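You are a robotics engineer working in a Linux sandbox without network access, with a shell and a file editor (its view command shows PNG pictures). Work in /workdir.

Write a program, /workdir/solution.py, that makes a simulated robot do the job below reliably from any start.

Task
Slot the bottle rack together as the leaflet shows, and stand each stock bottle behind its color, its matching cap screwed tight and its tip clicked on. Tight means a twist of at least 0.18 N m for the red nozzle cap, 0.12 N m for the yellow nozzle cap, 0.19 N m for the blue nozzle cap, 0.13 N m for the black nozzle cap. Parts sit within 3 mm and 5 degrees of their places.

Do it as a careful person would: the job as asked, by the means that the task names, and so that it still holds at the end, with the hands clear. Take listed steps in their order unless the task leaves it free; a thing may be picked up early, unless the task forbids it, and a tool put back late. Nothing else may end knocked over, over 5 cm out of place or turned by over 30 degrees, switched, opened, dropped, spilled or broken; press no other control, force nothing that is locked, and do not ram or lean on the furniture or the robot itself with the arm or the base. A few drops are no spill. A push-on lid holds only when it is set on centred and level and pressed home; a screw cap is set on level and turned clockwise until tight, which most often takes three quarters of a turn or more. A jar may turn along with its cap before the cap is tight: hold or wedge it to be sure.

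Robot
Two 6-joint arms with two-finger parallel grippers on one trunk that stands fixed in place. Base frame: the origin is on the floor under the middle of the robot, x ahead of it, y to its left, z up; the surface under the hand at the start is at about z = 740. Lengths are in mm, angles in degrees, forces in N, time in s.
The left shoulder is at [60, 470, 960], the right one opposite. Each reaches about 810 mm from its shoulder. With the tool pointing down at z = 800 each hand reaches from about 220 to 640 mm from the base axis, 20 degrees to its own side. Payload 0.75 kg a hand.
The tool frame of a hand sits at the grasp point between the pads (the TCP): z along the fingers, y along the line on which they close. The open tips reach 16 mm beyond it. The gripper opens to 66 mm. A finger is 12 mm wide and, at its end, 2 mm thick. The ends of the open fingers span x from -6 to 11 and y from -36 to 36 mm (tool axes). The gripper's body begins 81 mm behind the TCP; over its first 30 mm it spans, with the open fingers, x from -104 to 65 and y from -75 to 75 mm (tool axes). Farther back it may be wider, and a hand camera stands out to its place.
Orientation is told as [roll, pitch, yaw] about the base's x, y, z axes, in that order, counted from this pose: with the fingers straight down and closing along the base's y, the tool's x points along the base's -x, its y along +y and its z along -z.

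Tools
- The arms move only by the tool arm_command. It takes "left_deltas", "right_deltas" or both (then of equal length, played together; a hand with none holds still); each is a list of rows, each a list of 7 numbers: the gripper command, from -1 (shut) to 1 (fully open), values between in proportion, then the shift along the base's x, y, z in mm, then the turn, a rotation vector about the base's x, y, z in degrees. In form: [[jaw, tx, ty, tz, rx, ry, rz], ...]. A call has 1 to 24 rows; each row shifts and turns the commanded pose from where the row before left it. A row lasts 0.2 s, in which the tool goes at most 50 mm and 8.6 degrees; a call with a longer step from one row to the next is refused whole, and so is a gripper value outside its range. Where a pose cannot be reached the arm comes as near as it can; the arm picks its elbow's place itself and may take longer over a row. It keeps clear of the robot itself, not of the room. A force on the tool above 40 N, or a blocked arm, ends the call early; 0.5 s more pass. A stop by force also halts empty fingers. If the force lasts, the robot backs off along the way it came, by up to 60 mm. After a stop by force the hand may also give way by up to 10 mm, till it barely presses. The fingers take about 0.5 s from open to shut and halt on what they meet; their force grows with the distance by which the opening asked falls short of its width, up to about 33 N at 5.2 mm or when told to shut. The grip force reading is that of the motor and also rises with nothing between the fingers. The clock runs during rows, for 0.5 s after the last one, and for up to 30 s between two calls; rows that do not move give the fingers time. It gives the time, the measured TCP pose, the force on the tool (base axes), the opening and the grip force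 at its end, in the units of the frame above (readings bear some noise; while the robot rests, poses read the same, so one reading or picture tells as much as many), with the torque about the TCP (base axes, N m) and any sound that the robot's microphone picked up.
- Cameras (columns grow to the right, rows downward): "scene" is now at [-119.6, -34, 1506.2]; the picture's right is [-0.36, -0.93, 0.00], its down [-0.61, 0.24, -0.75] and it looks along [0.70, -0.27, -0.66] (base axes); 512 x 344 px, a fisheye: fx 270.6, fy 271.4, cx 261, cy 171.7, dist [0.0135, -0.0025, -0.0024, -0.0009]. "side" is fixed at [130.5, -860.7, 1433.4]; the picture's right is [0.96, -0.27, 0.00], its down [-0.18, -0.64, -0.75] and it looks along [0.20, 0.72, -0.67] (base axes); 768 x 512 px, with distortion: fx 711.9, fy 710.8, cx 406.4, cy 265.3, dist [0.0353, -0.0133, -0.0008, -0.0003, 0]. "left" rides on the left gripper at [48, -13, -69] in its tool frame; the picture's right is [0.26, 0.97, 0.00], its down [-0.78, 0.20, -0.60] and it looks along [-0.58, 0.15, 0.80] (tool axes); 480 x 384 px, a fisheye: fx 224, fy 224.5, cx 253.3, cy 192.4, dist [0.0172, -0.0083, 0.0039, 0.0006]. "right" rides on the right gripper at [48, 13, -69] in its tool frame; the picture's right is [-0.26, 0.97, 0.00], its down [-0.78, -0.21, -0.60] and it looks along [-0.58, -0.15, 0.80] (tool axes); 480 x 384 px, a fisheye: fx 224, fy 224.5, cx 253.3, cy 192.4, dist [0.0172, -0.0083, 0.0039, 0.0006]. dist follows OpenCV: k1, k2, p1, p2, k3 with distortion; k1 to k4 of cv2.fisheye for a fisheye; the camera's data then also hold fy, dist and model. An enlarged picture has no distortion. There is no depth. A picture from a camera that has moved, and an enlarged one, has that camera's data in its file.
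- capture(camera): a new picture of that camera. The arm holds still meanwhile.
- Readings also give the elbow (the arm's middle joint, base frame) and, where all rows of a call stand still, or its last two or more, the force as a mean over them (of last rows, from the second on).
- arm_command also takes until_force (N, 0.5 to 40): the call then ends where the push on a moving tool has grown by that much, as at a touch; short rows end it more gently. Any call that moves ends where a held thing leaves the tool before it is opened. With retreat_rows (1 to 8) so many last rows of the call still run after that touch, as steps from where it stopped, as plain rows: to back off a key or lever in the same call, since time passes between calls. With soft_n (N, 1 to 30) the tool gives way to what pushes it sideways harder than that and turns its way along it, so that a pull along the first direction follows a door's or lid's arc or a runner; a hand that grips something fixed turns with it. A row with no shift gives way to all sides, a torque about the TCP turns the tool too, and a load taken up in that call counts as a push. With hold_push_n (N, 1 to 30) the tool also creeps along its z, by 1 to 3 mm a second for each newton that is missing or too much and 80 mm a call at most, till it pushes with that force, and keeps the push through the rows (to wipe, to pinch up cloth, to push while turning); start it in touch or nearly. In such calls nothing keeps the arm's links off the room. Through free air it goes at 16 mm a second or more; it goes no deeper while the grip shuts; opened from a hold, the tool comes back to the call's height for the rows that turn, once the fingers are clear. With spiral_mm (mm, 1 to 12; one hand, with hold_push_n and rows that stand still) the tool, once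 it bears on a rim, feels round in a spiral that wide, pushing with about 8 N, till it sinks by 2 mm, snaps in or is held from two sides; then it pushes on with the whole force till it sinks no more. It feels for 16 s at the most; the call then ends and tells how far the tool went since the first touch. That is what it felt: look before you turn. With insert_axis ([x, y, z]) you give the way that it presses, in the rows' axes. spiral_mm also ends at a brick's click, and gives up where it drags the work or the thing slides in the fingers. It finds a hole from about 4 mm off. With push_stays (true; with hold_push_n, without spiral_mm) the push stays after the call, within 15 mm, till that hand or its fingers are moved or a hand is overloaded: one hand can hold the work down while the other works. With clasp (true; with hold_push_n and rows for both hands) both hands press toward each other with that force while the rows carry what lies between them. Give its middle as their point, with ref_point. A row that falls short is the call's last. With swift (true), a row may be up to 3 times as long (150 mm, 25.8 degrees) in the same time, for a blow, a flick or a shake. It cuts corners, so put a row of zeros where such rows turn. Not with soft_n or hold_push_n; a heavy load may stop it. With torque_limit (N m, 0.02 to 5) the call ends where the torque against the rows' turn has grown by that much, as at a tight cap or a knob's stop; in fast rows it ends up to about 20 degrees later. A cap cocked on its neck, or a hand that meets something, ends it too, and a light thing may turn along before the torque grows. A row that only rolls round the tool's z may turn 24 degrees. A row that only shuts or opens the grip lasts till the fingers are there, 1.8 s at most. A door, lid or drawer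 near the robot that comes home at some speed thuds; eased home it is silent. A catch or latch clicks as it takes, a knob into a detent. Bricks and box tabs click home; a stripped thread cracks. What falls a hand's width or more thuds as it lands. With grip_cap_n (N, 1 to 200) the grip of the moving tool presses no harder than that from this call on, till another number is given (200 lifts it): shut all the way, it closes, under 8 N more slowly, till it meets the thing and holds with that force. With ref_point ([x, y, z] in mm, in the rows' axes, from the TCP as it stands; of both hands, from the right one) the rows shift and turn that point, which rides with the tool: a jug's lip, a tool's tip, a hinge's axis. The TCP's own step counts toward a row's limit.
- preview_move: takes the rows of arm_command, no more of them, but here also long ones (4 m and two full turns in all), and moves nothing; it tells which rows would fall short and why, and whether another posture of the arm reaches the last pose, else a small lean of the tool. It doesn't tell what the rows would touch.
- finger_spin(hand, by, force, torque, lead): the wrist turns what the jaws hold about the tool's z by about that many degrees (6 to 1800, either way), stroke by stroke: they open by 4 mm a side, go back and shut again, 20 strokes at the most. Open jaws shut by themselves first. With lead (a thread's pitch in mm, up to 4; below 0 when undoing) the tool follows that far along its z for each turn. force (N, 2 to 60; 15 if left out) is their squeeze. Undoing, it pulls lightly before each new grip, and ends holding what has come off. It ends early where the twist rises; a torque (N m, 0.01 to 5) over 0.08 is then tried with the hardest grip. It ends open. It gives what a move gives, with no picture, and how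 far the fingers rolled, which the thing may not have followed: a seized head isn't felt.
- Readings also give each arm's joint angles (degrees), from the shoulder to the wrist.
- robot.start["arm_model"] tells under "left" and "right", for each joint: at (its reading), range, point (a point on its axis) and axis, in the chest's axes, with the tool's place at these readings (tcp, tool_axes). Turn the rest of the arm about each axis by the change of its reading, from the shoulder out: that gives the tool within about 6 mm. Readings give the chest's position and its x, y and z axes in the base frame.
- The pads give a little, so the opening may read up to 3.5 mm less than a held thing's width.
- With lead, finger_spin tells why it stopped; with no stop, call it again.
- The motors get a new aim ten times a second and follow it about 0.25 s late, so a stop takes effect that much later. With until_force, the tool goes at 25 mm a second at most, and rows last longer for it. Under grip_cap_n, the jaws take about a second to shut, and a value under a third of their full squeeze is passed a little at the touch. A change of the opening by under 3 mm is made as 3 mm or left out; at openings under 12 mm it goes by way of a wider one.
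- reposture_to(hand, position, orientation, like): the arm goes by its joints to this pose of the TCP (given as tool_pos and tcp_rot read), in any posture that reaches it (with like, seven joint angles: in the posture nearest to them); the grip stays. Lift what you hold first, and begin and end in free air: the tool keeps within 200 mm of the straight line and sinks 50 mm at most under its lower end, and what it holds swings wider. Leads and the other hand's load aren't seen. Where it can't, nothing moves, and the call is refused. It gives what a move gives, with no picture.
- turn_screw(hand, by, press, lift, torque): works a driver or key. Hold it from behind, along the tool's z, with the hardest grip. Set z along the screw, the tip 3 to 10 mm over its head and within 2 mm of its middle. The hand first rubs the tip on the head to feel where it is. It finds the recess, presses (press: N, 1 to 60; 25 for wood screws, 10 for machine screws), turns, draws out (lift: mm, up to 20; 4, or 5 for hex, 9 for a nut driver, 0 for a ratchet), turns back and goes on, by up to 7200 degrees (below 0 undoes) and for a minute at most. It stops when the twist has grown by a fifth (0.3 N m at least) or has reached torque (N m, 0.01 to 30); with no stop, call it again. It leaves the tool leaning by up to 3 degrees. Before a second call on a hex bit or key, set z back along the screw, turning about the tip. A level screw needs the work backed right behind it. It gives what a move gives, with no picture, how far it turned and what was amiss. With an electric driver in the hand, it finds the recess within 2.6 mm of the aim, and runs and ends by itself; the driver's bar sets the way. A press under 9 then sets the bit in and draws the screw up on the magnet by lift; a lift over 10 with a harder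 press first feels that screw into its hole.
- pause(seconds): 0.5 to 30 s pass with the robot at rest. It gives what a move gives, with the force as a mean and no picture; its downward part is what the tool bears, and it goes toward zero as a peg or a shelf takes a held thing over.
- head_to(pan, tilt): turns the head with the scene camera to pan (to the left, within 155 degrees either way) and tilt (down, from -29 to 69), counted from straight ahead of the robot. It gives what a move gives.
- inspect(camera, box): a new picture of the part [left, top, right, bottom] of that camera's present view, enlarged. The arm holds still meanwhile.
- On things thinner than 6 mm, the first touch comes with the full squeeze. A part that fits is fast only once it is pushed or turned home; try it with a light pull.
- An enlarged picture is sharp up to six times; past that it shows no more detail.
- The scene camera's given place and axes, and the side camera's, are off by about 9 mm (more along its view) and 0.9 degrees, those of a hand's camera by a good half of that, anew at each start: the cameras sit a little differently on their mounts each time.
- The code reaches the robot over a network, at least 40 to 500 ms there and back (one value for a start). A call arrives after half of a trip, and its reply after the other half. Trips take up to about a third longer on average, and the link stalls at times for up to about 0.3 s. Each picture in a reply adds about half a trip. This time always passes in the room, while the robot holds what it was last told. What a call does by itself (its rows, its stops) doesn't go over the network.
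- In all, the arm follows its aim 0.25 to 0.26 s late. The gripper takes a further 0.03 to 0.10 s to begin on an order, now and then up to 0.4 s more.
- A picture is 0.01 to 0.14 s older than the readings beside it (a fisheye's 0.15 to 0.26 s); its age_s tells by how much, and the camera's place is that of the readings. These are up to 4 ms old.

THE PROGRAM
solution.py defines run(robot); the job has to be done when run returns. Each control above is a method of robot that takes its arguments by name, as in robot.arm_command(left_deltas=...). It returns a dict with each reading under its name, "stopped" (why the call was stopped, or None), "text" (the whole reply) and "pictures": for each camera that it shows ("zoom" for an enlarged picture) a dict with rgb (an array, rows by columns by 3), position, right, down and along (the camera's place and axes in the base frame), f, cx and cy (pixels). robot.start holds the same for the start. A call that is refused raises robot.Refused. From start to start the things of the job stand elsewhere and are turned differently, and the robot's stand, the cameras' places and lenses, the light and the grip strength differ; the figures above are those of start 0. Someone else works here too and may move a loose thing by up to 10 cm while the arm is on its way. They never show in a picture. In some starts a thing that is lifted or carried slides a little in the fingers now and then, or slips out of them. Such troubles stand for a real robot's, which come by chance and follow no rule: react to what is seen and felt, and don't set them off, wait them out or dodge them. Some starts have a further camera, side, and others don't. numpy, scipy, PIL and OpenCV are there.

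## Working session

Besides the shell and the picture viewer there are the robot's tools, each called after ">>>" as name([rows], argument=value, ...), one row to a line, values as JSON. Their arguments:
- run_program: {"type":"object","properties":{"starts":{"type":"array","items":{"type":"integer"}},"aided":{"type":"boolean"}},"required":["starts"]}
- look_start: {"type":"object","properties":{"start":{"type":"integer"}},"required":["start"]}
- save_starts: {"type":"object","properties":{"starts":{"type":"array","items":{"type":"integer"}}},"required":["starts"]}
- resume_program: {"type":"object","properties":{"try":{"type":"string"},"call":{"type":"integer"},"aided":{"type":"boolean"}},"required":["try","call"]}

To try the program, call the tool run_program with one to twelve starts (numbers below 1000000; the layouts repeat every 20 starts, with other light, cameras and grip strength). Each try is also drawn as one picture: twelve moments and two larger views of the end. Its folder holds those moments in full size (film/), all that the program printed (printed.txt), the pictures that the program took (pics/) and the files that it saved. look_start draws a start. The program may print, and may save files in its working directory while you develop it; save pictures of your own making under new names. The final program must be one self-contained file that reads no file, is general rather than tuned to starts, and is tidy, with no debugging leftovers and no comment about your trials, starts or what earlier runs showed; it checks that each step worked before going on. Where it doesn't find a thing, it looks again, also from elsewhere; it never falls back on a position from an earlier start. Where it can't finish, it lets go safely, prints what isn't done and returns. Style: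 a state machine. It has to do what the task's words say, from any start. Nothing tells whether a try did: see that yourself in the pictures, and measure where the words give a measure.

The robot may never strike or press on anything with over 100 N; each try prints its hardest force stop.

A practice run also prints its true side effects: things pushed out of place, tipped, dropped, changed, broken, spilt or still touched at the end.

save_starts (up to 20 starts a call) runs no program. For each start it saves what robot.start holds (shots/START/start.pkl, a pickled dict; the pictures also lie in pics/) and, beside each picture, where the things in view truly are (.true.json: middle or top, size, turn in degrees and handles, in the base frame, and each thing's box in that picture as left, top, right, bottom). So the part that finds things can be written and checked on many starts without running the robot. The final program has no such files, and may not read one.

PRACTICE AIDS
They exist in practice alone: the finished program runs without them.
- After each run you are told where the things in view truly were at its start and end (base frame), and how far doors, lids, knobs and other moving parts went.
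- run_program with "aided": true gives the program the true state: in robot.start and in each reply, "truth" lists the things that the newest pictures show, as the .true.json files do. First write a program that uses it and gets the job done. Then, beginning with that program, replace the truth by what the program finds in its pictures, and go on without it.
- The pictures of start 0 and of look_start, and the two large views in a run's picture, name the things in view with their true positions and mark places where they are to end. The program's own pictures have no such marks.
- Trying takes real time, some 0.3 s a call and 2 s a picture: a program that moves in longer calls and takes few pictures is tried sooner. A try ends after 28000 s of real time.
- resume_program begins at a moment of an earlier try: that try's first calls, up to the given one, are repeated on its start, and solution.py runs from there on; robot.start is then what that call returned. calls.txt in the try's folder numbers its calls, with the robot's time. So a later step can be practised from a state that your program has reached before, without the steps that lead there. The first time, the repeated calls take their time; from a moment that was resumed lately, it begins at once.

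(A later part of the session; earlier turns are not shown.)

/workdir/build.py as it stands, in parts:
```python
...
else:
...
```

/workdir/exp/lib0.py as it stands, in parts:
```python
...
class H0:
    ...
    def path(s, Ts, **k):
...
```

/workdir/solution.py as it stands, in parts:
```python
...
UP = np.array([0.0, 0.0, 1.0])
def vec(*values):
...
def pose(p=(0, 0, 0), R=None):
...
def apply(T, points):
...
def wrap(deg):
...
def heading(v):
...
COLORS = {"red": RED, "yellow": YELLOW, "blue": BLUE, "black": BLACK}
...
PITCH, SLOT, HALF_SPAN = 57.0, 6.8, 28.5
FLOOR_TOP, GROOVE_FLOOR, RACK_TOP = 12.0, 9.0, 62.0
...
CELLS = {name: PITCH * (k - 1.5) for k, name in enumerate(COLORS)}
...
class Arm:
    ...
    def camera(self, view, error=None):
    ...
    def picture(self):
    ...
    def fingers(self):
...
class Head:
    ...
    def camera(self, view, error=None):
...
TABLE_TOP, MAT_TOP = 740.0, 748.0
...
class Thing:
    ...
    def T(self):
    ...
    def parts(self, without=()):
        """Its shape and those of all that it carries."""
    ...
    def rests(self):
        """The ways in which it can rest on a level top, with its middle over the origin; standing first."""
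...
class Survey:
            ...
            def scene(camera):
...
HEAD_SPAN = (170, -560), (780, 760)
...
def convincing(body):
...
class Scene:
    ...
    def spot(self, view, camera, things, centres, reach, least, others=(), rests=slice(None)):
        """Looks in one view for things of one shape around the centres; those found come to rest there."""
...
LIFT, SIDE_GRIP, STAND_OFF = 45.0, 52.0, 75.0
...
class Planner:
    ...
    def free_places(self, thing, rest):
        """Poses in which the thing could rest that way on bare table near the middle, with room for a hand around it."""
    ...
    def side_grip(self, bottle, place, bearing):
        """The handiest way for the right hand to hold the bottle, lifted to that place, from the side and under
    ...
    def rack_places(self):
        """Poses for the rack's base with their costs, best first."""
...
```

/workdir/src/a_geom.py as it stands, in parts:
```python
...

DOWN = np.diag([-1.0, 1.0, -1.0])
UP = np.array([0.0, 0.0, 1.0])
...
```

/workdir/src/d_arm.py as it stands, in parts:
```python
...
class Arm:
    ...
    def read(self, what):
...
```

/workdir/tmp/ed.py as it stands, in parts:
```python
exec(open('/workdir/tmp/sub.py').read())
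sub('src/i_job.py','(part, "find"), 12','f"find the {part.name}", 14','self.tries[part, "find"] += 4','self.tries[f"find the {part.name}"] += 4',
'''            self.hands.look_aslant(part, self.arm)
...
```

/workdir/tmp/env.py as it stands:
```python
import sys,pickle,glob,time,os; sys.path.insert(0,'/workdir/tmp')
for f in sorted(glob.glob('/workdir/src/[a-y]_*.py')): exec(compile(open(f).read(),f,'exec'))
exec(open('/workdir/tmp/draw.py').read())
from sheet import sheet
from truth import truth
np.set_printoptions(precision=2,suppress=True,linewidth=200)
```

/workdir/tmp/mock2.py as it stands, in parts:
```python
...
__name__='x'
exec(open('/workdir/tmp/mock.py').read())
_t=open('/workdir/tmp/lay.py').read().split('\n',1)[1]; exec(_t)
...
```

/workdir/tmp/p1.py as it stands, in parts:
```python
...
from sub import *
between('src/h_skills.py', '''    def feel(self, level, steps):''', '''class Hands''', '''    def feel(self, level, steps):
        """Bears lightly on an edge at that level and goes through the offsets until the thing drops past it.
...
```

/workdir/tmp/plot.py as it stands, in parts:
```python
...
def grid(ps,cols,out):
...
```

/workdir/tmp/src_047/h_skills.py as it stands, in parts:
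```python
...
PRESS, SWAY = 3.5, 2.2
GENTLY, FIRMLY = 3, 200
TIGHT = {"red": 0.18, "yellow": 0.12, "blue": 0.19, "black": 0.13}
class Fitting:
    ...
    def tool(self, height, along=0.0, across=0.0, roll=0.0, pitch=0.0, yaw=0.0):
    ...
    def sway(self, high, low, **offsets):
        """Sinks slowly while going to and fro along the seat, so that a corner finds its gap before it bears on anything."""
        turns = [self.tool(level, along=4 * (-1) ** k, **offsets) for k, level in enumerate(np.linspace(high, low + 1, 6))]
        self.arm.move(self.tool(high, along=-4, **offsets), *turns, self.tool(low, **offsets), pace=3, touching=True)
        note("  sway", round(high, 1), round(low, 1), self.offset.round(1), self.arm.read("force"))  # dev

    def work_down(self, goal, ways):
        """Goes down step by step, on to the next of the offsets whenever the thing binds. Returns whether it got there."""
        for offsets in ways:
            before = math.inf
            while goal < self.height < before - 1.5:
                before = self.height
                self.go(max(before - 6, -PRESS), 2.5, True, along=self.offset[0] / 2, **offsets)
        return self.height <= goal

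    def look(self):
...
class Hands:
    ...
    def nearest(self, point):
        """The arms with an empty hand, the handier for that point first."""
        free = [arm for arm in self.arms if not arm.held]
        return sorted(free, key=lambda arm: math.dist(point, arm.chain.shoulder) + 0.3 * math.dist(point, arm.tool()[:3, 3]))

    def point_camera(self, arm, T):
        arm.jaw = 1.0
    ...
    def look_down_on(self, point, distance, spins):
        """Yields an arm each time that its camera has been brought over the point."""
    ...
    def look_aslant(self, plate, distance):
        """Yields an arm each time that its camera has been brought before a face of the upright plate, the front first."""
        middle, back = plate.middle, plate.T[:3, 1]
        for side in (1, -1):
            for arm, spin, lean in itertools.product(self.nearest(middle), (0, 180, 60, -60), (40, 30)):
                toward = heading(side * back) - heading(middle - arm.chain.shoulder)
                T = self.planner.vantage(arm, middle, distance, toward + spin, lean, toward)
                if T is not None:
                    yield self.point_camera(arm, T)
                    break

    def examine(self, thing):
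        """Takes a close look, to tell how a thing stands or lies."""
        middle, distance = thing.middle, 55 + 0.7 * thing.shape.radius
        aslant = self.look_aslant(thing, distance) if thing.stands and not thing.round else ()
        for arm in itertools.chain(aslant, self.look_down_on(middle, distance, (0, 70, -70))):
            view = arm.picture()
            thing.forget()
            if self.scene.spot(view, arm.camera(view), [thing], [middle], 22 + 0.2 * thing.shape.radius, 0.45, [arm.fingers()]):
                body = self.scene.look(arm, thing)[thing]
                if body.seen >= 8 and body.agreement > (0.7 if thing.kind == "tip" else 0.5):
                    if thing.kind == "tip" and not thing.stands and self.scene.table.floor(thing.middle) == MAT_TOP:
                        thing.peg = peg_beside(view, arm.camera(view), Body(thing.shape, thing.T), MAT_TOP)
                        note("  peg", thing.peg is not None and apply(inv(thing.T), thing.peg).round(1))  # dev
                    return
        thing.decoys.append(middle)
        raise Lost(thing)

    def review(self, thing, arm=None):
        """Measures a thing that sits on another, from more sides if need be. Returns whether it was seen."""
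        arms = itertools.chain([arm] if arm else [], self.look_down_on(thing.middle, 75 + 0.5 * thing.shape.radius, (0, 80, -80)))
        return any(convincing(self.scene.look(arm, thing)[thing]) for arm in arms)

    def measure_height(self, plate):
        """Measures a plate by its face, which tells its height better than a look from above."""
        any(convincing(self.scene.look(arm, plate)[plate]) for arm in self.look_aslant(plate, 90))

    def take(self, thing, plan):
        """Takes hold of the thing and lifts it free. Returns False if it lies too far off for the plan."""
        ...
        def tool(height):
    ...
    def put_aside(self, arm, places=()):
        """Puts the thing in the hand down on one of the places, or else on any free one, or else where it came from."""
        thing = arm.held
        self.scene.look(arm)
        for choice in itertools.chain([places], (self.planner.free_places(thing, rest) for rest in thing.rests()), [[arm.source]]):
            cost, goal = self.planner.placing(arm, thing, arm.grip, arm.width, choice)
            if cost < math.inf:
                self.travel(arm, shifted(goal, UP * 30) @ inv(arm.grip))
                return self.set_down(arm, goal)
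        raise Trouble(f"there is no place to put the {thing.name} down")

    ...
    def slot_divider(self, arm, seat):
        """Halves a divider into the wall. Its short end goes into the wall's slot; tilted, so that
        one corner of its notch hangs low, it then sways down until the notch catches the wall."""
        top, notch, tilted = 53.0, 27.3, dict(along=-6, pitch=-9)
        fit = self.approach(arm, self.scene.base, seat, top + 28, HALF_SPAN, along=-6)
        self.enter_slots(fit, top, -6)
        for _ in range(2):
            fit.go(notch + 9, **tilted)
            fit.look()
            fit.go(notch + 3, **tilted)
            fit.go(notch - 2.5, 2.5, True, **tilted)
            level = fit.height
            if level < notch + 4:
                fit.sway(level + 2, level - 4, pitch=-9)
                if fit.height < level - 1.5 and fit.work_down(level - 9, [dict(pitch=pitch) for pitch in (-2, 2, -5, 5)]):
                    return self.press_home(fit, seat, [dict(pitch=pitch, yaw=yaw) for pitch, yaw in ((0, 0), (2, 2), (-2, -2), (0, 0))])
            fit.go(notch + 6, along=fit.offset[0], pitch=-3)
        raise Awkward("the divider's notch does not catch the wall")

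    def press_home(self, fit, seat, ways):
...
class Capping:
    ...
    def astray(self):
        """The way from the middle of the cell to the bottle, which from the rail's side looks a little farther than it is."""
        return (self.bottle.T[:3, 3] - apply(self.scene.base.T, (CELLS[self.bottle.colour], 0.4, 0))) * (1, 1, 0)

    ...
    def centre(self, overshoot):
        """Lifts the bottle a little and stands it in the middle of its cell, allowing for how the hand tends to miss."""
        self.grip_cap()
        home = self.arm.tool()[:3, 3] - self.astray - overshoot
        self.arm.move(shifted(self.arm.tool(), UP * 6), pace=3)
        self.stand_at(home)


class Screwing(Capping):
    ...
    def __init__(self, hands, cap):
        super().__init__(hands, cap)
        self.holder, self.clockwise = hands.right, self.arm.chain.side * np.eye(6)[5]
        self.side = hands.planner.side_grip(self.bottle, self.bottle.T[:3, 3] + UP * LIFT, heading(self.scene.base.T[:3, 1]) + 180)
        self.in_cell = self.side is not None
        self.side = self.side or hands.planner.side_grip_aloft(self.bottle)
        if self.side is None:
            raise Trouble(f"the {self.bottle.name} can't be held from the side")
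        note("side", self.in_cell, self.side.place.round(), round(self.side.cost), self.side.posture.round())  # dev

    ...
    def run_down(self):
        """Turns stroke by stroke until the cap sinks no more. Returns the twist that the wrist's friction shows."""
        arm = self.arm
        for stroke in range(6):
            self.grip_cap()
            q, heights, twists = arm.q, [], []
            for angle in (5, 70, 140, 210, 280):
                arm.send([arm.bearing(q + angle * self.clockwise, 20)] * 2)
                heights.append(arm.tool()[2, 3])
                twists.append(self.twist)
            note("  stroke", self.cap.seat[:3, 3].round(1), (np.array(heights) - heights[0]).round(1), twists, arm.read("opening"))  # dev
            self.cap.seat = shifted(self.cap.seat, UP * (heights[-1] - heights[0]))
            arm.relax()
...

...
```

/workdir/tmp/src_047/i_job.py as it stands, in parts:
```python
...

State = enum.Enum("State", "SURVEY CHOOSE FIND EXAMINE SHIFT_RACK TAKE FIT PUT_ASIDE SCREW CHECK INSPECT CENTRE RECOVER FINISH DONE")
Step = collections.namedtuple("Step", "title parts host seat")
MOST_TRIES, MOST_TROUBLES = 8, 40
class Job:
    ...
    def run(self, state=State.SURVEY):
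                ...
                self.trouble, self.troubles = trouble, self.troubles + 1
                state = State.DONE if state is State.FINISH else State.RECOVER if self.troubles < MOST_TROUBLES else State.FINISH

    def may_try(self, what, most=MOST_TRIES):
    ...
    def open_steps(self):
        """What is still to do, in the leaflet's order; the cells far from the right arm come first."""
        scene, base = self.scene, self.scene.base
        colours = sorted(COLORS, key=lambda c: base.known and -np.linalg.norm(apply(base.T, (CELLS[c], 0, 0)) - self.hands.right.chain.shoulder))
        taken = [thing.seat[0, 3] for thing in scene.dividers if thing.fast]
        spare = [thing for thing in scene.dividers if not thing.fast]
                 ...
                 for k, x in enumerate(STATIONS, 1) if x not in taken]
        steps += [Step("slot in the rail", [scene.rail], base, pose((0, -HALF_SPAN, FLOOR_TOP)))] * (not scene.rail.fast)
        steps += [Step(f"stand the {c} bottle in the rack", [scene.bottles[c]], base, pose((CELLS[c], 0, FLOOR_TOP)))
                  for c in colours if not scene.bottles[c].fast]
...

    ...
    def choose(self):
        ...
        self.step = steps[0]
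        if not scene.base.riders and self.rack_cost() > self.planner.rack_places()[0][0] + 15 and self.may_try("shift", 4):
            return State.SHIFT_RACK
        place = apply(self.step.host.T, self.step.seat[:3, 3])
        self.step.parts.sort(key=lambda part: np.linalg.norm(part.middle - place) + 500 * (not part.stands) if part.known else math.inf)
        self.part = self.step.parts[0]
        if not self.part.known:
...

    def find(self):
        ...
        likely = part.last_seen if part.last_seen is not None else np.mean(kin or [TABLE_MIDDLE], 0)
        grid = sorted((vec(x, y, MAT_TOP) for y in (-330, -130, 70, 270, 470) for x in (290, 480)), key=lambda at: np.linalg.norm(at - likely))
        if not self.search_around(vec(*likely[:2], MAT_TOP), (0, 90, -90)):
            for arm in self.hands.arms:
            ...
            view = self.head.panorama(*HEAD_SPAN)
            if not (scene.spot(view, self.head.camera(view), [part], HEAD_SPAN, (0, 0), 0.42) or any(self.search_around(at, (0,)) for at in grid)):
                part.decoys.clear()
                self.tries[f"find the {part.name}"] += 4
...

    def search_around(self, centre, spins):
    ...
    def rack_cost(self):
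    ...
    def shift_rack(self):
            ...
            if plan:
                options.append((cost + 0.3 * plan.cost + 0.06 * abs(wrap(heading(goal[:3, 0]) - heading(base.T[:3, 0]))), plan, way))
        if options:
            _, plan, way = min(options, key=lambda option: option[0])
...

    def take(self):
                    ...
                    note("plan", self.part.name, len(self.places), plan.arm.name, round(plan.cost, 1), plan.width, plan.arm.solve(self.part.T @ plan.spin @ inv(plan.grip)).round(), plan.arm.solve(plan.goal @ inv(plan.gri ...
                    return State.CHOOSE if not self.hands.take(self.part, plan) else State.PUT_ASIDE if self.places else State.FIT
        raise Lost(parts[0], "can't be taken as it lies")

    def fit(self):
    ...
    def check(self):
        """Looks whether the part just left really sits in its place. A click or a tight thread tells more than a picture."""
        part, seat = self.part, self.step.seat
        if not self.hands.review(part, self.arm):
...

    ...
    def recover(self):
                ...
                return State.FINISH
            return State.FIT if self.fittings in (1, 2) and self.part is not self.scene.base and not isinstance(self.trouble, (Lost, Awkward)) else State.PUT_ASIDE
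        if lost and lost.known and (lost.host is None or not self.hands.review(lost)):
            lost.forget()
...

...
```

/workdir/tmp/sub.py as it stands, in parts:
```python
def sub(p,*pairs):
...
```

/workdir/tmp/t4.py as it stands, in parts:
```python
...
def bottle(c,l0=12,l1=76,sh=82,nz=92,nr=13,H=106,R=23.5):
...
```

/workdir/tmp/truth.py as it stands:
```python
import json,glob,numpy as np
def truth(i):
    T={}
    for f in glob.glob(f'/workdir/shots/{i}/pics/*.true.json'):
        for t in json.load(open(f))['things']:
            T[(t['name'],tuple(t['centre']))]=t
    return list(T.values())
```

```bash
cd /workdir && cat > tmp/tidy2.py <<'E'
import sys; sys.path.insert(0,'/workdir/tmp')
from sub import sub
sub('src/h_skills.py',
'GENTLY, FIRMLY = 3, 200','GENTLY, FIRMLY = 4, 200',
'''        """Sinks slowly while going to and fro along the seat, so that a corner finds its gap before it bears on anything."""
        turns = [self.tool(level, along=4 * (-1) ** k, **offsets) for k, level in enumerate(np.linspace(high, low + 1, 6))]
''','''        """Sinks slowly while going to and fro along the seat, so that a corner finds its gap before it binds."""
        levels = np.linspace(high, low + 1, 6)
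        turns = [self.tool(level, along=4 * (-1) ** k, **offsets) for k, level in enumerate(levels)]
''',
'''        """Goes down step by step, on to the next of the offsets whenever the thing binds. Returns whether it got there."""
''','''        """Goes down step by step, on to the next of the offsets whenever the thing binds. Tells if it got there."""
''',
'''        return sorted(free, key=lambda arm: math.dist(point, arm.chain.shoulder) + 0.3 * math.dist(point, arm.tool()[:3, 3]))
''','''        return sorted(free, key=lambda arm: math.dist(point, arm.chain.shoulder)
                      + 0.3 * math.dist(point, arm.tool()[:3, 3]))
''',
'''        """Yields an arm each time that its camera has been brought before a face of the upright plate, the front first."""
''','''        """Yields an arm each time that its camera has been brought before a face of the plate, the front first."""
''',
'''        middle, distance = thing.middle, 55 + 0.7 * thing.shape.radius
''','''        middle, distance, reach = thing.middle, 55 + 0.7 * thing.shape.radius, 22 + 0.2 * thing.shape.radius
''',
'''[thing], [middle], 22 + 0.2 * thing.shape.radius, 0.45, [arm.fingers()]):''','''[thing], [middle], reach, 0.45, [arm.fingers()]):''',
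'''        arms = itertools.chain([arm] if arm else [], self.look_down_on(thing.middle, 75 + 0.5 * thing.shape.radius, (0, 80, -80)))
        return any(convincing(self.scene.look(arm, thing)[thing]) for arm in arms)
''','''        from_above = self.look_down_on(thing.middle, 75 + 0.5 * thing.shape.radius, (0, 80, -80))
        arms = itertools.chain([arm] if arm else [], from_above)
        return any(convincing(self.scene.look(arm, thing)[thing]) for arm in arms)
''',
'''        any(convincing(self.scene.look(arm, plate)[plate]) for arm in self.look_aslant(plate, 90))
''','''        for arm in self.look_aslant(plate, 90):
            if convincing(self.scene.look(arm, plate)[plate]):
                return
''',
'''        for choice in itertools.chain([places], (self.planner.free_places(thing, rest) for rest in thing.rests()), [[arm.source]]):
''','''        free = (self.planner.free_places(thing, rest) for rest in thing.rests())
        for choice in itertools.chain([places], free, [[arm.source]]):
''',
'''        top, notch, tilted = 53.0, 27.3, dict(along=-6, pitch=-9)
''','''        top, notch, tilted = 53.0, 27.3, dict(along=-6, pitch=-9)
        rocks = [dict(pitch=pitch) for pitch in (-2, 2, -5, 5)]
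        twists = [dict(pitch=angle, yaw=angle) for angle in (0, 2, -2, 0)]
''',
'''                if fit.height < level - 1.5 and fit.work_down(level - 9, [dict(pitch=pitch) for pitch in (-2, 2, -5, 5)]):
                    return self.press_home(fit, seat, [dict(pitch=pitch, yaw=yaw) for pitch, yaw in ((0, 0), (2, 2), (-2, -2), (0, 0))])
''','''                if fit.height < level - 1.5 and fit.work_down(level - 9, rocks):
                    return self.press_home(fit, seat, twists)
''',
'''        """The way from the middle of the cell to the bottle, which from the rail's side looks a little farther than it is."""
''','''        """The way from the cell's middle to the bottle, which from the rail's side looks a little too far."""
''',
'''        """Lifts the bottle a little and stands it in the middle of its cell, allowing for how the hand tends to miss."""
''','''        """Lifts the bottle a little and stands it in the middle of its cell, allowing for the hand's usual miss."""
''',
'''        self.side = hands.planner.side_grip(self.bottle, self.bottle.T[:3, 3] + UP * LIFT, heading(self.scene.base.T[:3, 1]) + 180)
''','''        from_behind = heading(self.scene.base.T[:3, 1]) + 180
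        self.side = hands.planner.side_grip(self.bottle, self.bottle.T[:3, 3] + UP * LIFT, from_behind)
''',
'for stroke in range(6):','for _ in range(6):')
sub('src/i_job.py',
'''State = enum.Enum("State", "SURVEY CHOOSE FIND EXAMINE SHIFT_RACK TAKE FIT PUT_ASIDE SCREW CHECK INSPECT CENTRE RECOVER FINISH DONE")
''','''State = enum.Enum("State", "SURVEY CHOOSE FIND EXAMINE SHIFT_RACK TAKE FIT PUT_ASIDE SCREW CHECK INSPECT CENTRE "
                           "RECOVER FINISH DONE")
''',
'''                state = State.DONE if state is State.FINISH else State.RECOVER if self.troubles < MOST_TROUBLES else State.FINISH
''','''                if state is State.FINISH:
                    state = State.DONE
                else:
                    state = State.RECOVER if self.troubles < MOST_TROUBLES else State.FINISH
''',
'''        scene, base = self.scene, self.scene.base
        colours = sorted(COLORS, key=lambda c: base.known and -np.linalg.norm(apply(base.T, (CELLS[c], 0, 0)) - self.hands.right.chain.shoulder))
''','''        scene, base, shoulder = self.scene, self.scene.base, self.hands.right.chain.shoulder
        colours = sorted(COLORS, key=lambda c: base.known and -math.dist(apply(base.T, (CELLS[c], 0, 0)), shoulder))
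''',
'''        steps += [Step("slot in the rail", [scene.rail], base, pose((0, -HALF_SPAN, FLOOR_TOP)))] * (not scene.rail.fast)
''','''        if not scene.rail.fast:
            steps.append(Step("slot in the rail", [scene.rail], base, pose((0, -HALF_SPAN, FLOOR_TOP))))
''',
'''        if not scene.base.riders and self.rack_cost() > self.planner.rack_places()[0][0] + 15 and self.may_try("shift", 4):
            return State.SHIFT_RACK
        place = apply(self.step.host.T, self.step.seat[:3, 3])
        self.step.parts.sort(key=lambda part: np.linalg.norm(part.middle - place) + 500 * (not part.stands) if part.known else math.inf)
''','''        misplaced = not scene.base.riders and self.rack_cost() > self.planner.rack_places()[0][0] + 15
        if misplaced and self.may_try("shift", 4):
            return State.SHIFT_RACK
        place = apply(self.step.host.T, self.step.seat[:3, 3])
        self.step.parts.sort(key=lambda part: math.dist(part.middle, place) + 500 * (not part.stands)
                             if part.known else math.inf)
''',
'''        grid = sorted((vec(x, y, MAT_TOP) for y in (-330, -130, 70, 270, 470) for x in (290, 480)), key=lambda at: np.linalg.norm(at - likely))
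''','''        grid = [vec(x, y, MAT_TOP) for y in (-330, -130, 70, 270, 470) for x in (290, 480)]
        grid.sort(key=lambda at: math.dist(at, likely))
''',
'''            if not (scene.spot(view, self.head.camera(view), [part], HEAD_SPAN, (0, 0), 0.42) or any(self.search_around(at, (0,)) for at in grid)):
''','''            from_head = scene.spot(view, self.head.camera(view), [part], HEAD_SPAN, (0, 0), 0.42)
            if not from_head and not any(self.search_around(at, (0,)) for at in grid):
''',
'''                options.append((cost + 0.3 * plan.cost + 0.06 * abs(wrap(heading(goal[:3, 0]) - heading(base.T[:3, 0]))), plan, way))
''','''                turning = abs(wrap(heading(goal[:3, 0]) - heading(base.T[:3, 0])))
                options.append((cost + 0.3 * plan.cost + 0.06 * turning, plan, way))
''',
'''                    return State.CHOOSE if not self.hands.take(self.part, plan) else State.PUT_ASIDE if self.places else State.FIT
''','''                    if not self.hands.take(self.part, plan):
                        return State.CHOOSE
                    return State.PUT_ASIDE if self.places else State.FIT
''',
'''        """Looks whether the part just left really sits in its place. A click or a tight thread tells more than a picture."""
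''','''        """Looks whether the part just left sits in its place. A click or a tight thread tells more than a picture."""
''',
'''            return State.FIT if self.fittings in (1, 2) and self.part is not self.scene.base and not isinstance(self.trouble, (Lost, Awkward)) else State.PUT_ASIDE
''','''            hopeful = self.fittings in (1, 2) and not isinstance(self.trouble, (Lost, Awkward))
            return State.FIT if hopeful and self.part is not self.scene.base else State.PUT_ASIDE
''')
E
python tmp/tidy2.py && ./build.py final && awk 'length($0)>120 {print NR": "length($0)": "$0}' solution.py; python tmp/unused.py; sed -n 1,60p tmp/mock2.py
```

```text
2779 lines
def choose
def shift_rack
def check
def recover
def finish
unused in outline eye
unused in camera view
"""mock2.py layout... : kinematic mock from the surveyed state of a real run"""
__name__='x'
exec(open('/workdir/tmp/mock.py').read())
_t=open('/workdir/tmp/lay.py').read().split('\n',1)[1]; exec(_t)
class M2(Mock):
    def __init__(s,d):
        s.start=d['start']; s.r={k:v for k,v in s.start.items() if k.startswith(('left','right'))}; s.r.update(stopped=None,clock=0)
        s.ch={h:Chain(s.start['arm_model'][h],vec(*s.start['chest position'])) for h in ('left','right')}; s.cmd={}
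for n in map(int,sys.argv[1:]):
    os.makedirs(f'/tmp/mock/L{n}',exist_ok=True); os.chdir(f'/tmp/mock/L{n}'); DEV.update(log=None,calls=0,start=None)
    _,d=pickle.load(open(LAY[n],'rb')); m=M2(d); job=m.job=Job(m); t0=time.time()
    for a in job.hands.arms: a.repost(job.hands.parking(a))
    d['arms']=[dict(held=None)]*2; restore(job,d); job.tries['surveyed']=1
    print('##',n,[t.name for t in job.scene.things if not t.known],[t.name for t in job.scene.known if not t.stands])
    try: job.run(State.CHOOSE)
    except Exception: print(traceback.format_exc()[-700:])
    print('clock',round(m.r['clock']),'calls',DEV['calls'],'cpu',round(time.time()-t0),flush=True)
```

```bash
cd /workdir && export OMP_NUM_THREADS=1 OPENBLAS_NUM_THREADS=1 && cat tmp/mock.py | head -70; cat tmp/lay.py
```

```text
exec(open('/workdir/tmp/env.py').read()); exec(open('/workdir/exp/dev.py').read())
os.makedirs('/tmp/mock',exist_ok=True)
class Mock:
    class Refused(Exception): pass
    def __init__(s,n):
        s.start=pickle.load(open(f'/workdir/shots/{n%20}/start.pkl','rb')); s.r={k:v for k,v in s.start.items() if k.startswith(('left','right'))}; s.r.update(stopped=None,clock=0)
        s.ch={h:Chain(s.start['arm_model'][h],vec(*s.start['chest position'])) for h in ('left','right')}; s.cmd={}; s.run=f'/workdir/runs/016_start{n}'; s.start['pictures']['scene']=load(s.run+'/pics/000_scene.png'); s.zs=sorted(glob.glob(s.run+'/pics/*zoom.png'))
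    def set(s,h):
        n=read_joints(s.r,h); qs=[s.ch[h].solve(s.cmd[h],np.r_[n[:4],b,n[5]]) for b in (1,-1)]; assert qs[0] is not None,'unreachable'; q=min(qs,key=lambda q:np.abs(q-n).sum())
        T=s.ch[h].forward(q); s.r=dict(s.r); s.r.update({h+'_tool_pos':T[:3,3],h+'_tcp_rot':pose_angles(T),h+'_joint angles':np.insert(q,2,0)}); return s.r
    def reposture_to(s,hand,position,orientation,like):
        s.cmd[hand]=read_pose({'x_tool_pos':position,'x_tcp_rot':orientation},'x'); s.r[hand+'_joint angles']=like; return s.set(hand)
    def arm_command(s,**k):
        h='left' if 'left_deltas' in k else 'right'
        for row in k[h+'_deltas']:
            s.cmd[h]=nudged(s.cmd[h],np.array(row[1:]),s.cmd[h][:3,3]); s.set(h); s.r['clock']+=.2
        s.r['clock']+=.8; w=getattr(s.job.hands,h).width
        s.r[h+'_opening']=(row[0]+1)*33 or w; return s.r
    def head_to(s,**k): return {}
    def capture(s,camera): return dict(pictures={camera:load(sorted(glob.glob(s.run+'/pics/*scene.png'))[-1]) if camera=='scene' else s.start['pictures'][camera]})
    def inspect(s,**k): return dict(pictures=dict(zoom=load(s.zs.pop(0))))
class B: seen=100; agreement=1
def fakelook(self,arm,*t,**k): arm.link.robot.r['clock']+=1.5; return collections.defaultdict(B)
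Link.heard=lambda *a:True
def rd(s): s.grip_cap(); s.arm.send([s.arm.bearing(s.arm.q+280*s.clockwise,20)]); s.cap.seat=pose((0,0,TIGHT_CAP)); s.hands.let_go(s.arm,20); return .1
Screwing.run_down=rd; Screwing.twist=1.0
Scene.look=fakelook
Survey.seat_camera=lambda *a:True
_abs=Survey.absorb; Survey.absorb=lambda s,eye,v,t,f=1500: [1]
Hands.examine=lambda s,t:None
GIVE*=0; Arm.lead=lambda s,q,way=0:q
if __name__=='__main__':
  for n in map(int,sys.argv[1:]):
    os.makedirs(f'/tmp/mock/{n}',exist_ok=True); os.chdir(f'/tmp/mock/{n}'); DEV.update(log=None,calls=0,start=None)
    m=Mock(n); job=m.job=Job(m); t0=time.time()
    if os.path.exists('survey.pkl'):
        for a in job.hands.arms: a.repost(job.hands.parking(a))
        d=pickle.load(open('survey.pkl','rb')); d['arms']=[dict(held=None)]*2; restore(job,d); job.tries['surveyed']=1
    else:
        job.survey(); pickle.dump(plain(job),open('survey.pkl','wb'))
    print('##',n,[t.name for t in job.scene.things if not t.known],[t.name for t in job.scene.known if not t.stands],round(time.time()-t0))
    try: job.run(State.CHOOSE)
    except Exception: print(traceback.format_exc()[-700:])
    print('clock',round(m.r['clock']),'calls',DEV['calls'],'cpu',round(time.time()-t0))
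exec(open('/workdir/tmp/st.py').read())
LAY={}
for run in sorted(glob.glob('/workdir/runs/0[12]*')):
    n=int(run.split('start')[1]); fs=sorted(glob.glob(run+'/state_*.pkl'))
    if int(os.path.basename(run)[:3]) in (16,17,24,25) and len(fs)>1: LAY[n%20]=fs[1]
```

```bash
cd /workdir && export OMP_NUM_THREADS=1 OPENBLAS_NUM_THREADS=1 && cat tmp/env.py && (python tmp/mock2.py 0 3 7 12 2>&1 | tail -14) && rm -rf /tmp/mock_new && cp -r /tmp/mock /tmp/mock_new && mv src src_new && cp -r tmp/src_047 src && (python tmp/mock2.py 0 3 7 12 2>&1 | tail -14); rm -rf src && mv src_new src; for n in 0 3 7 12; do diff /tmp/mock/L$n/log.txt /tmp/mock_new/L$n/log.txt | wc -l; done
```

```text
import sys,pickle,glob,time,os; sys.path.insert(0,'/workdir/tmp')
for f in sorted(glob.glob('/workdir/src/[a-y]_*.py')): exec(compile(open(f).read(),f,'exec'))
exec(open('/workdir/tmp/draw.py').read())
from sheet import sheet
from truth import truth
np.set_printoptions(precision=2,suppress=True,linewidth=200)
    if not self.hands.take(self.part, plan):
           ~~~~~~~~~~~~~~~^^^^^^^^^^^^^^^^^
  File "/workdir/src/h_skills.py", line 186, in take
    self.shut(arm, thing, plan.width)
    ~~~~~~~~~^^^^^^^^^^^^^^^^^^^^^^^^
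  File "/workdir/src/h_skills.py", line 201, in shut
    self.link.call("pause", seconds=2.0)
    ~~~~~~~~~~~~~~^^^^^^^^^^^^^^^^^^^^^^
  File "/workdir/src/d_arm.py", line 40, in call
    reply = getattr(self.robot, control)(**arguments)
            ~~~~~~~^^^^^^^^^^^^^^^^^^^^^
AttributeError: 'M2' object has no attribute 'pause'

clock 1043 calls 466 cpu 17
    return State.CHOOSE if not self.hands.take(self.part, plan) else State.PUT_ASIDE if self.places else State.FIT
                               ~~~~~~~~~~~~~~~^^^^^^^^^^^^^^^^^
  File "/workdir/src/h_skills.py", line 181, in take
    self.shut(arm, thing, plan.width)
    ~~~~~~~~~^^^^^^^^^^^^^^^^^^^^^^^^
  File "/workdir/src/h_skills.py", line 196, in shut
    self.link.call("pause", seconds=2.0)
    ~~~~~~~~~~~~~~^^^^^^^^^^^^^^^^^^^^^^
  File "/workdir/src/d_arm.py", line 40, in call
    reply = getattr(self.robot, control)(**arguments)
            ~~~~~~~^^^^^^^^^^^^^^^^^^^^^
AttributeError: 'M2' object has no attribute 'pause'

clock 1043 calls 466 cpu 17
360
68
324
254
```

```bash
cd /workdir && export OMP_NUM_THREADS=1 OPENBLAS_NUM_THREADS=1 && sed -i 's/    def head_to(s,\*\*k): return {}/    def head_to(s,**k): return {}\n    def pause(s,**k): return s.r/' tmp/mock.py && diff /tmp/mock/L3/log.txt /tmp/mock_new/L3/log.txt | head -20 | cut -c1-170; diff /tmp/mock/L0/log.txt /tmp/mock_new/L0/log.txt | head -20 | cut -c1-170;  for n in 0 3 7 12; do diff <(sed 's/-0\. /0./g; s/-0\.\]/0.]/g; s/ //g' /tmp/mock/L$n/log.txt) <(sed 's/-0\. /0./g; s/-0\.\]/0.]/g; s/ //g' /tmp/mock_new/L$n/log.txt) | wc -l; done
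```

```text
146,149c146,149
< [210 409]   go 57.0 [ 0. -0. 57.  0. -0. -0.] [0.3, -0.1, 0.0]
< [210 409]   hover [ 0. -0. 57.  0. -0. -0.]
< [211 413]   go 43.0 [ 0. -0. 43.  0. -0. -0.] [0.3, -0.1, 0.0]
< [212 415]   go 8 [ 0. -0.  8.  0. -0.  0.] [0.3, -0.1, 0.0]
---
> [210 409]   go 57.0 [ 0. -0. 57.  0. -0.  0.] [0.3, -0.1, 0.0]
> [210 409]   hover [ 0. -0. 57.  0. -0.  0.]
> [211 413]   go 43.0 [ 0.  0. 43.  0. -0. -0.] [0.3, -0.1, 0.0]
> [212 415]   go 8 [ 0. -0.  8.  0. -0. -0.] [0.3, -0.1, 0.0]
170,174c170,174
< [240 480]   go 57.0 [ 0. -0. 57.  0. -0.  0.] [0.3, -0.1, 0.0]
< [240 480]   hover [ 0. -0. 57.  0. -0.  0.]
< [241 484]   go 43.0 [ 0.  0. 43.  0. -0.  0.] [0.3, -0.1, 0.0]
< [242 486]   go 8 [ 0. -0.  8.  0. -0.  0.] [0.3, -0.1, 0.0]
< [243 487]   go -2.5 [ 0.  -0.  -2.5  0.  -0.   0. ] [0.3, -0.1, 0.0]
---
> [240 480]   go 57.0 [ 0. -0. 57.  0.  0.  0.] [0.3, -0.1, 0.0]
> [240 480]   hover [ 0. -0. 57.  0.  0.  0.]
> [241 484]   go 43.0 [-0. -0. 43.  0.  0.  0.] [0.3, -0.1, 0.0]
10,11c10,11
< [59 57]   go 62.0 al-6.0 ac1.5 ro6.0 [-6.   1.5 62.   6.  -0.   0. ] [-0.4, -0.4, -0.1]
< [59 57]   hover [-6.   1.5 62.   6.  -0.   0. ]
---
> [59 57]   go 62.0 al-6.0 ac1.5 ro6.0 [-6.   1.5 62.   6.   0.   0. ] [-0.4, -0.4, -0.1]
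> [59 57]   hover [-6.   1.5 62.   6.   0.   0. ]
14c14
< [62 64]   go 45.0 al-6.0 [-6.  0. 45. -0.  0.  0.] [-0.4, -0.4, -0.1]
---
> [62 64]   go 45.0 al-6.0 [-6.  0. 45. -0.  0. -0.] [-0.4, -0.4, -0.1]
16,17c16,17
< [64 69]   go 30.3 al-6.0 pi-9.0 [-6.   0.  30.3  0.  -9.   0. ] [-0.4, -0.4, -0.1]
< [65 70]   go 24.8 al-6.0 pi-9.0 [-6.   0.  24.8  0.  -9.  -0. ] [-0.4, -0.4, -0.1]
---
> [64 69]   go 30.3 al-6.0 pi-9.0 [-6.  -0.  30.3 -0.  -9.   0. ] [-0.4, -0.4, -0.1]
> [65 70]   go 24.8 al-6.0 pi-9.0 [-6.   0.  24.8 -0.  -9.  -0. ] [-0.4, -0.4, -0.1]
19,20c19,20
< [67 77]   go 14.8 al0.0 pi-2.0 [ 0.   0.  14.8  0.  -2.   0. ] [-0.4, -0.4, -0.1]
< [68 78]   go 13.8 [ 0.   0.  13.8  0.  -0.   0. ] [-0.4, -0.4, -0.1]
---
214
18
242
138
```

```bash
cd /workdir && cat > tmp/cmplog.py <<'E'
import re,sys
for n in sys.argv[1:]:
    A,B=(open(f'/tmp/{d}/L{n}/log.txt').read().split('\n') for d in ('mock','mock_new'))
    bad=0
    for a,b in zip(A,B):
        x,y=([float(v) for v in re.findall(r'-?\d+\.?\d*',s)] for s in (a,b))
        if len(x)!=len(y) or any(abs(p-q)>0.11 for p,q in zip(x,y)):
            bad+=1
            if bad<3: print(a[:150],'\n',b[:150])
    print(n,len(A),len(B),'differing',bad)
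E
python tmp/cmplog.py 0 3 7 12
```

```text
[156 283]   go 49.5 al-6.0 ac1.5 ro6.0 [-6.   1.5 49.5  6.   0.  -0. ] [-0.4, -0.4, -0.1] 
 [156 284]   go 49.5 al-6.0 ac1.5 ro6.0 [-6.   1.5 49.5  6.  -0.   0. ] [-0.4, -0.4, -0.1]
[166 305]   go 1.8 al-0.0 pi0.0 ya0.0 [-0.  -0.   1.8 -0.   0.  -0. ] [-0.4, -0.4, -0.1] 
 [166 306]   go 1.8 al-0.0 pi0.0 ya0.0 [-0.  -0.   1.8 -0.   0.   0. ] [-0.4, -0.4, -0.1]
0 309 309 differing 79
[397 853]   turn 2.5 2.5 1.0 0.43 0.01 32.4 
 [397 852]   turn 2.5 2.5 1.0 0.43 0.01 32.4
[436 932] STATE CHECK screw the black cap tight  
 [436 931] STATE CHECK screw the black cap tight 
3 273 273 differing 7
[83 114]   go 46.0 al-6.0 ac1.5 ro6.0 [-5.9  1.4 46.   6.  -0.  -0. ] [-1.0, 0.5, -1.0] 
 [83 113]   go 46.0 al-6.0 ac1.5 ro6.0 [-6.   1.5 46.   6.  -0.  -0. ] [-1.0, 0.5, -1.0]
[85 117]   go 36.3 al-6.0 pi-9.0 [-6.   0.  36.3 -0.  -9.   0. ] [-1.0, 0.5, -1.0] 
 [85 116]   go 36.3 al-6.0 pi-9.0 [-6.   0.  36.3  0.  -9.   0. ] [-1.0, 0.5, -1.0]
7 324 324 differing 73
[182 348]   go 43.0 al3.0 ac-1.5 ro-6.0 [ 3.  -1.5 43.  -6.  -0.  -0. ] [0.0, 1.1, -0.3] 
 [182 349]   go 43.0 al3.0 ac-1.5 ro-6.0 [ 3.1 -1.4 43.  -6.  -0.  -0. ] [0.0, 1.1, -0.3]
[185 355]   wriggle 25.0 al2.5 pi5.0 [ 2.6  0.1 25.   0.   5.   0. ] [0.0, 1.1, -0.3] 
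 [185 356]   wriggle 25.0 al2.5 pi5.0 [ 2.6  0.1 25.   0.   5.   0. ] [0.0, 1.1, -0.3]
12 285 285 differing 38
```

```bash
cd /workdir && python - <<'E'
p='/workdir/src/a_geom.py'; s=open(p).read()
doc='''"""Slots the bottle rack together, stands the bottles in it, screws their caps tight and clicks their tips on.

The parts are found by fitting solid models to the pictures: first from the head, then from the hand that is about
to touch them, so that each move is made relative to what that hand sees. `Job`, at the end, is the state machine.
Lengths are in mm, angles in degrees; poses are 4 x 4 matrices in the base frame unless said otherwise.
"""
'''
if not s.startswith('"""'): open(p,'w').write(doc+s)
E
sed -i 's/^DOWN = np.diag/\n# ---------------------------------------------------------------- geometry\n\nDOWN = np.diag/' src/a_geom.py && head -30 src/a_geom.py && ./build.py dev "state.name=='CHOOSE' and any(d.fast for d in job.scene.dividers)"
```

```text
"""Slots the bottle rack together, stands the bottles in it, screws their caps tight and clicks their tips on.

The parts are found by fitting solid models to the pictures: first from the head, then from the hand that is about
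to touch them, so that each move is made relative to what that hand sees. `Job`, at the end, is the state machine.
Lengths are in mm, angles in degrees; poses are 4 x 4 matrices in the base frame unless said otherwise.
"""
import collections
import contextlib
import enum
import functools
import itertools
import math
import numpy as np
import cv2
from scipy.linalg import block_diag
from scipy.ndimage import median_filter
from scipy.spatial import ConvexHull
from scipy.spatial.transform import Rotation


# ---------------------------------------------------------------- geometry

DOWN = np.diag([-1.0, 1.0, -1.0])
UP = np.array([0.0, 0.0, 1.0])


def vec(*values):
    return np.array(values, float)


2920 lines
```

>>> run_program(starts=[247], aided=true)

```text
start 247: the program ran to its end; ended at 198 s after 100 calls; force stops 0; side effects: none; picture: runs/048_start247/film.png
truly, at the start (base frame, mm): bottle rack base middle [393.0, 174.0, 771.0], turned 62.0 degrees; labeled front rail middle [442.0, 595.0, 773.0], turned 0.0 degrees; slotted divider middle [368.0, 525.0, 774.0], turned -90.0 degrees; slotted divider middle [368.0, 470.0, 774.0], turned -90.0 degrees; slotted divider middle [368.0, 415.0, 774.0], turned -90.0 degrees; slotted divider middle [518.0, 500.0, 774.0], turned -90.0 degrees; slotted divider middle [518.0, 445.0, 774.0], turned -90.0 degrees; red stock bottle middle [551.0, -151.0, 801.0], turned -90.0 degrees; yellow stock bottle middle [466.0, -150.0, 801.0], turned -90.0 degrees; blue stock bottle middle [557.0, -237.0, 801.0], turned 46.0 degrees; black stock bottle middle [466.0, -250.0, 801.0], turned -90.0 degrees; red nozzle cap middle [356.0, -156.0, 765.0], turned 89.0 degrees; red nozzle tip middle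 [291.0, -289.0, 757.0], turned -90.0 degrees; yellow nozzle cap middle [371.0, -290.0, 765.0], turned -90.0 degrees; yellow nozzle tip middle [291.0, -229.0, 757.0], turned -90.0 degrees; blue nozzle cap middle [372.0, -110.0, 765.0], turned -90.0 degrees
truly, at the end (base frame, mm): bottle rack base middle [374.0, 121.0, 771.0], turned 173.0 degrees; labeled front rail middle [442.0, 595.0, 773.0], turned 0.0 degrees; slotted divider middle [368.0, 525.0, 774.0], turned -90.0 degrees; slotted divider middle [368.0, 470.0, 774.0], turned -90.0 degrees; slotted divider middle [487.0, 106.0, 775.0], turned 173.0 degrees; slotted divider middle [518.0, 500.0, 774.0], turned -90.0 degrees; slotted divider middle [518.0, 445.0, 774.0], turned -90.0 degrees; red stock bottle middle [551.0, -151.0, 801.0], turned -90.0 degrees; yellow stock bottle middle [466.0, -150.0, 801.0], turned -90.0 degrees; blue stock bottle middle [557.0, -237.0, 801.0], turned 46.0 degrees; black stock bottle middle [466.0, -250.0, 801.0], turned -90.0 degrees; red nozzle cap middle [356.0, -156.0, 765.0], turned 89.0 degrees; red nozzle tip middle [291.0, -289.0, 757.0], turned -90.0 degrees; yellow nozzle cap middle [371.0, -290.0, 765.0], turned -90.0 degrees; yellow nozzle tip middle [291.0, -229.0, 757.0], turned -90.0 degrees; blue nozzle cap middle [372.0, -110.0, 765.0], turned -90.0 degrees
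```

```bash
cd /workdir && grep -E "spot|calibrate" runs/048_start247/log.txt | cut -c1-150 | head -32; echo; grep -E "spot|calibrate" runs/047_start247/log.txt | cut -c1-150 | head -32; ./build.py final && grep -n "dev\b\|note(\|open(\|pickle\|truth" solution.py; cp solution.py tmp/final_v1.py
```

```text
[10 8] spot base [(0.75, [389.0, 173.0, 740.0], 1)]
[10 8] spot rail [(0.5, [439.0, 591.0, 748.0], 1)]
[10 8] spot red bottle [(0.66, [546.0, -150.0, 748.0], 1)]
[10 8] spot yellow bottle [(0.85, [462.0, -150.0, 748.0], 1)]
[10 8] spot blue bottle [(0.84, [551.0, -236.0, 748.0], 1)]
[10 8] spot black bottle [(0.84, [460.0, -249.0, 748.0], 1)]
[10 8] spot divider [(0.76, [365.0, 413.0, 748.0], 1), (0.75, [364.0, 522.0, 748.0], 1), (0.75, [364.0, 467.0, 748.0], 1), (0.74, [514.0, 497.0, 748.0
[10 8] spot red cap [(0.8, [352.0, -155.0, 748.0], 1)]
[10 8] spot yellow cap [(0.82, [365.0, -288.0, 748.0], 1)]
[10 8] spot blue cap [(0.9, [367.0, -109.0, 748.0], 1)]
[10 8] spot black cap [(0.8, [366.0, -228.0, 748.0], 1)]
[12 33] calibrate right 0 True 1 [ 0.3 -0.1  0.1  0.1  0.  -4.1 -0.4 -0.8  0.1  0.1  0.   0.3 -3.4 -3.7  0.2 -0.2 -0.4] [0.57 0.52 0.53 0.69 0.66 0.92
[14 39] calibrate right 1 True 2 [ 0.2 -0.1  0.1  0.3  0.3 -4.4 -0.3 -0.5  0.5  0.2  0.1  0.5 -3.2 -3.3  0.4 -0.5 -0.3] [0.55 0.52 0.53 0.61 0.59 0.79
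[16 45] calibrate right 2 True 3 [-0.  -0.   0.1  0.8  0.2 -4.9 -0.3 -0.6  0.8 -0.  -0.1  0.6 -3.1 -3.3  0.4 -0.5 -0.3] [0.51 0.5  0.48 0.27 0.36 0.58
[18 50] calibrate right 3 True 4 [-0.1  0.   0.1  0.9  0.2 -5.1 -0.2 -0.5  1.1 -0.1 -0.2  0.6 -3.2 -3.3  0.4 -0.5 -0.3] [0.47 0.47 0.4  0.16 0.29 0.49
[20 56] calibrate right 4 True 5 [-0.1 -0.   0.1  0.9  0.2 -5.1 -0.2 -0.5  1.1 -0.1 -0.2  0.6 -3.2 -3.3  0.4 -0.5 -0.3] [0.46 0.46 0.4  0.16 0.29 0.47
[22 60] calibrate right 5 True 6 [-0.2 -0.   0.2  0.9  0.2 -5.2 -0.2 -0.2  1.3 -0.1 -0.2  0.6 -3.2 -3.3  0.3 -0.5 -0.3] [0.39 0.39 0.32 0.15 0.26 0.31
[26 73] calibrate left 0 True 1 [-0.5 -0.   0.   1.7 -0.1  0.1 -0.2  1.  -0.  -0.1 -0.  -3.  -1.7  0.7 -0.5 -0.   0.5] [0.55 0.54 0.53 0.73 0.71 0.84]
[28 78] calibrate left 1 True 2 [-0.6 -0.1 -0.   2.  -0.1 -0.3 -0.3  1.2  0.  -0.2 -0.  -2.9 -1.9  0.9 -0.6 -0.1  0.4] [0.51 0.53 0.51 0.6  0.61 0.69]
[30 84] calibrate left 2 True 3 [-0.7 -0.1 -0.1  2.2 -0.  -0.5 -0.3  1.1 -0.2 -0.1  0.  -3.  -2.   0.8 -0.6 -0.1  0.4] [0.45 0.49 0.45 0.26 0.37 0.51]
[32 88] calibrate left 3 True 4 [-0.7 -0.  -0.2  2.2 -0.  -0.5 -0.4  1.1 -0.2 -0.   0.1 -3.  -2.   0.9 -0.7 -0.1  0.4] [0.42 0.46 0.35 0.16 0.28 0.44]
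[34 93] calibrate left 4 True 5 [-0.7 -0.  -0.2  2.2 -0.  -0.5 -0.4  1.3  0.1 -0.   0.1 -2.9 -2.1  0.9 -0.7 -0.1  0.4] [0.41 0.46 0.35 0.15 0.27 0.42]
[36 99] calibrate left 5 True 6 [-0.6 -0.3 -0.3  2.2  0.1 -0.4 -0.5  1.5 -0.2 -0.1  0.3 -3.  -2.1  0.9 -0.7 -0.1  0.4] [0.28 0.38 0.31 0.13 0.26 0.3 ]
[36 99] spot red tip [(0.79, [289.0, -291.0, 748.0], 1)]
[36 99] spot yellow tip [(0.67, [290.0, -231.0, 748.0], 1)]
[36 99] spot blue tip [(0.83, [290.0, -170.0, 748.0], 1)]
[36 99] spot black tip [(0.75, [291.0, -110.0, 748.0], 1)]

[10 8] spot base [(0.75, [389.0, 173.0, 740.0], 1)]
[10 8] spot rail [(0.51, [439.0, 591.0, 748.0], 1)]
[10 8] spot red bottle [(0.67, [546.0, -150.0, 748.0], 1)]
[10 8] spot yellow bottle [(0.86, [461.0, -150.0, 748.0], 1)]
[10 8] spot blue bottle [(0.84, [551.0, -236.0, 748.0], 1)]
[10 8] spot black bottle [(0.84, [460.0, -249.0, 748.0], 1)]
[10 8] spot divider [(0.75, [365.0, 413.0, 748.0], 1), (0.74, [364.0, 467.0, 748.0], 1), (0.74, [513.0, 497.0, 748.0], 1), (0.73, [364.0, 522.0, 748.0
[10 8] spot red cap [(0.81, [352.0, -155.0, 748.0], 1)]
[10 8] spot yellow cap [(0.83, [365.0, -288.0, 748.0], 1)]
[10 8] spot blue cap [(0.89, [367.0, -109.0, 748.0], 1)]
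[10 8] spot black cap [(0.79, [366.0, -228.0, 748.0], 1)]
[12 34] calibrate right 0 True 1 [ 0.3 -0.1  0.1  0.2  0.1 -4.1 -0.5 -0.7  0.1  0.1  0.   0.3 -3.5 -3.7  0.2 -0.2 -0.4] [0.57 0.52 0.53 0.7  0.66 0.92
[14 40] calibrate right 1 True 2 [ 0.2 -0.1  0.1  0.2  0.3 -4.3 -0.4 -0.5  0.3  0.2  0.1  0.5 -3.3 -3.4  0.3 -0.4 -0.3] [0.54 0.52 0.53 0.62 0.59 0.78
[16 46] calibrate right 2 True 3 [-0.  -0.   0.   0.9  0.2 -5.  -0.4 -0.6  0.8 -0.1 -0.1  0.6 -3.2 -3.3  0.4 -0.5 -0.3] [0.5  0.5  0.48 0.27 0.36 0.58
[18 50] calibrate right 3 True 4 [-0.1  0.  -0.   0.9  0.3 -5.1 -0.4 -0.5  0.8 -0.1 -0.2  0.6 -3.2 -3.4  0.4 -0.5 -0.3] [0.46 0.47 0.4  0.16 0.29 0.48
[20 56] calibrate right 4 True 5 [-0.1  0.  -0.   0.9  0.3 -5.1 -0.4 -0.5  0.8 -0.1 -0.2  0.6 -3.2 -3.3  0.4 -0.5 -0.3] [0.46 0.47 0.39 0.16 0.28 0.47
[22 61] calibrate right 5 True 6 [-0.2 -0.   0.   0.9  0.3 -5.3 -0.4 -0.2  0.8 -0.1 -0.1  0.6 -3.3 -3.3  0.3 -0.5 -0.3] [0.38 0.39 0.32 0.15 0.26 0.31
[26 74] calibrate left 0 True 1 [-0.5 -0.   0.   1.6 -0.1  0.2 -0.3  1.  -0.1 -0.1 -0.  -3.  -1.7  0.8 -0.5 -0.   0.5] [0.54 0.54 0.53 0.71 0.69 0.81]
[28 79] calibrate left 1 True 2 [-0.6 -0.1  0.   2.  -0.1 -0.2 -0.3  1.3  0.1 -0.2 -0.  -2.9 -2.   0.9 -0.6 -0.1  0.4] [0.51 0.53 0.51 0.6  0.6  0.69]
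[30 85] calibrate left 2 True 3 [-0.7 -0.  -0.1  2.3 -0.1 -0.5 -0.4  1.2  0.3 -0.1  0.  -3.  -2.   0.8 -0.6 -0.   0.4] [0.45 0.49 0.44 0.26 0.37 0.51]
[32 89] calibrate left 3 True 4 [-0.7 -0.  -0.2  2.3 -0.1 -0.5 -0.5  1.2  0.  -0.   0.1 -3.  -2.1  0.9 -0.7 -0.   0.4] [0.42 0.46 0.35 0.16 0.28 0.44]
[34 95] calibrate left 4 True 5 [-0.7 -0.  -0.2  2.3 -0.1 -0.5 -0.5  1.3  0.3 -0.   0.1 -3.  -2.1  0.9 -0.7 -0.   0.4] [0.41 0.46 0.34 0.15 0.27 0.43]
[36 100] calibrate left 5 True 6 [-0.7 -0.3 -0.2  2.2  0.  -0.5 -0.5  1.3  0.  -0.1  0.4 -3.  -2.1  0.8 -0.7 -0.   0.3] [0.28 0.38 0.31 0.13 0.26 0.3 
[36 100] spot red tip [(0.78, [290.0, -290.0, 748.0], 1)]
[36 100] spot yellow tip [(0.68, [291.0, -230.0, 748.0], 1)]
[36 100] spot blue tip [(0.83, [291.0, -170.0, 748.0], 1)]
[36 100] spot black tip [(0.75, [291.0, -110.0, 748.0], 1)]
[245 433] spot rail [(0.66, [444.0, 594.0, 748.0], 1)]
[810 1347] spot red tip [(0.82, [290.0, -290.0, 748.0], 1)]
[852 1409] spot yellow tip [(0.8, [290.0, -230.0, 748.0], 1)]
[885 1462] spot blue tip [(0.83, [291.0, -170.0, 748.0], 1)]
[922 1522] spot black tip [(0.75, [292.0, -109.0, 748.0], 1)]
2788 lines
```

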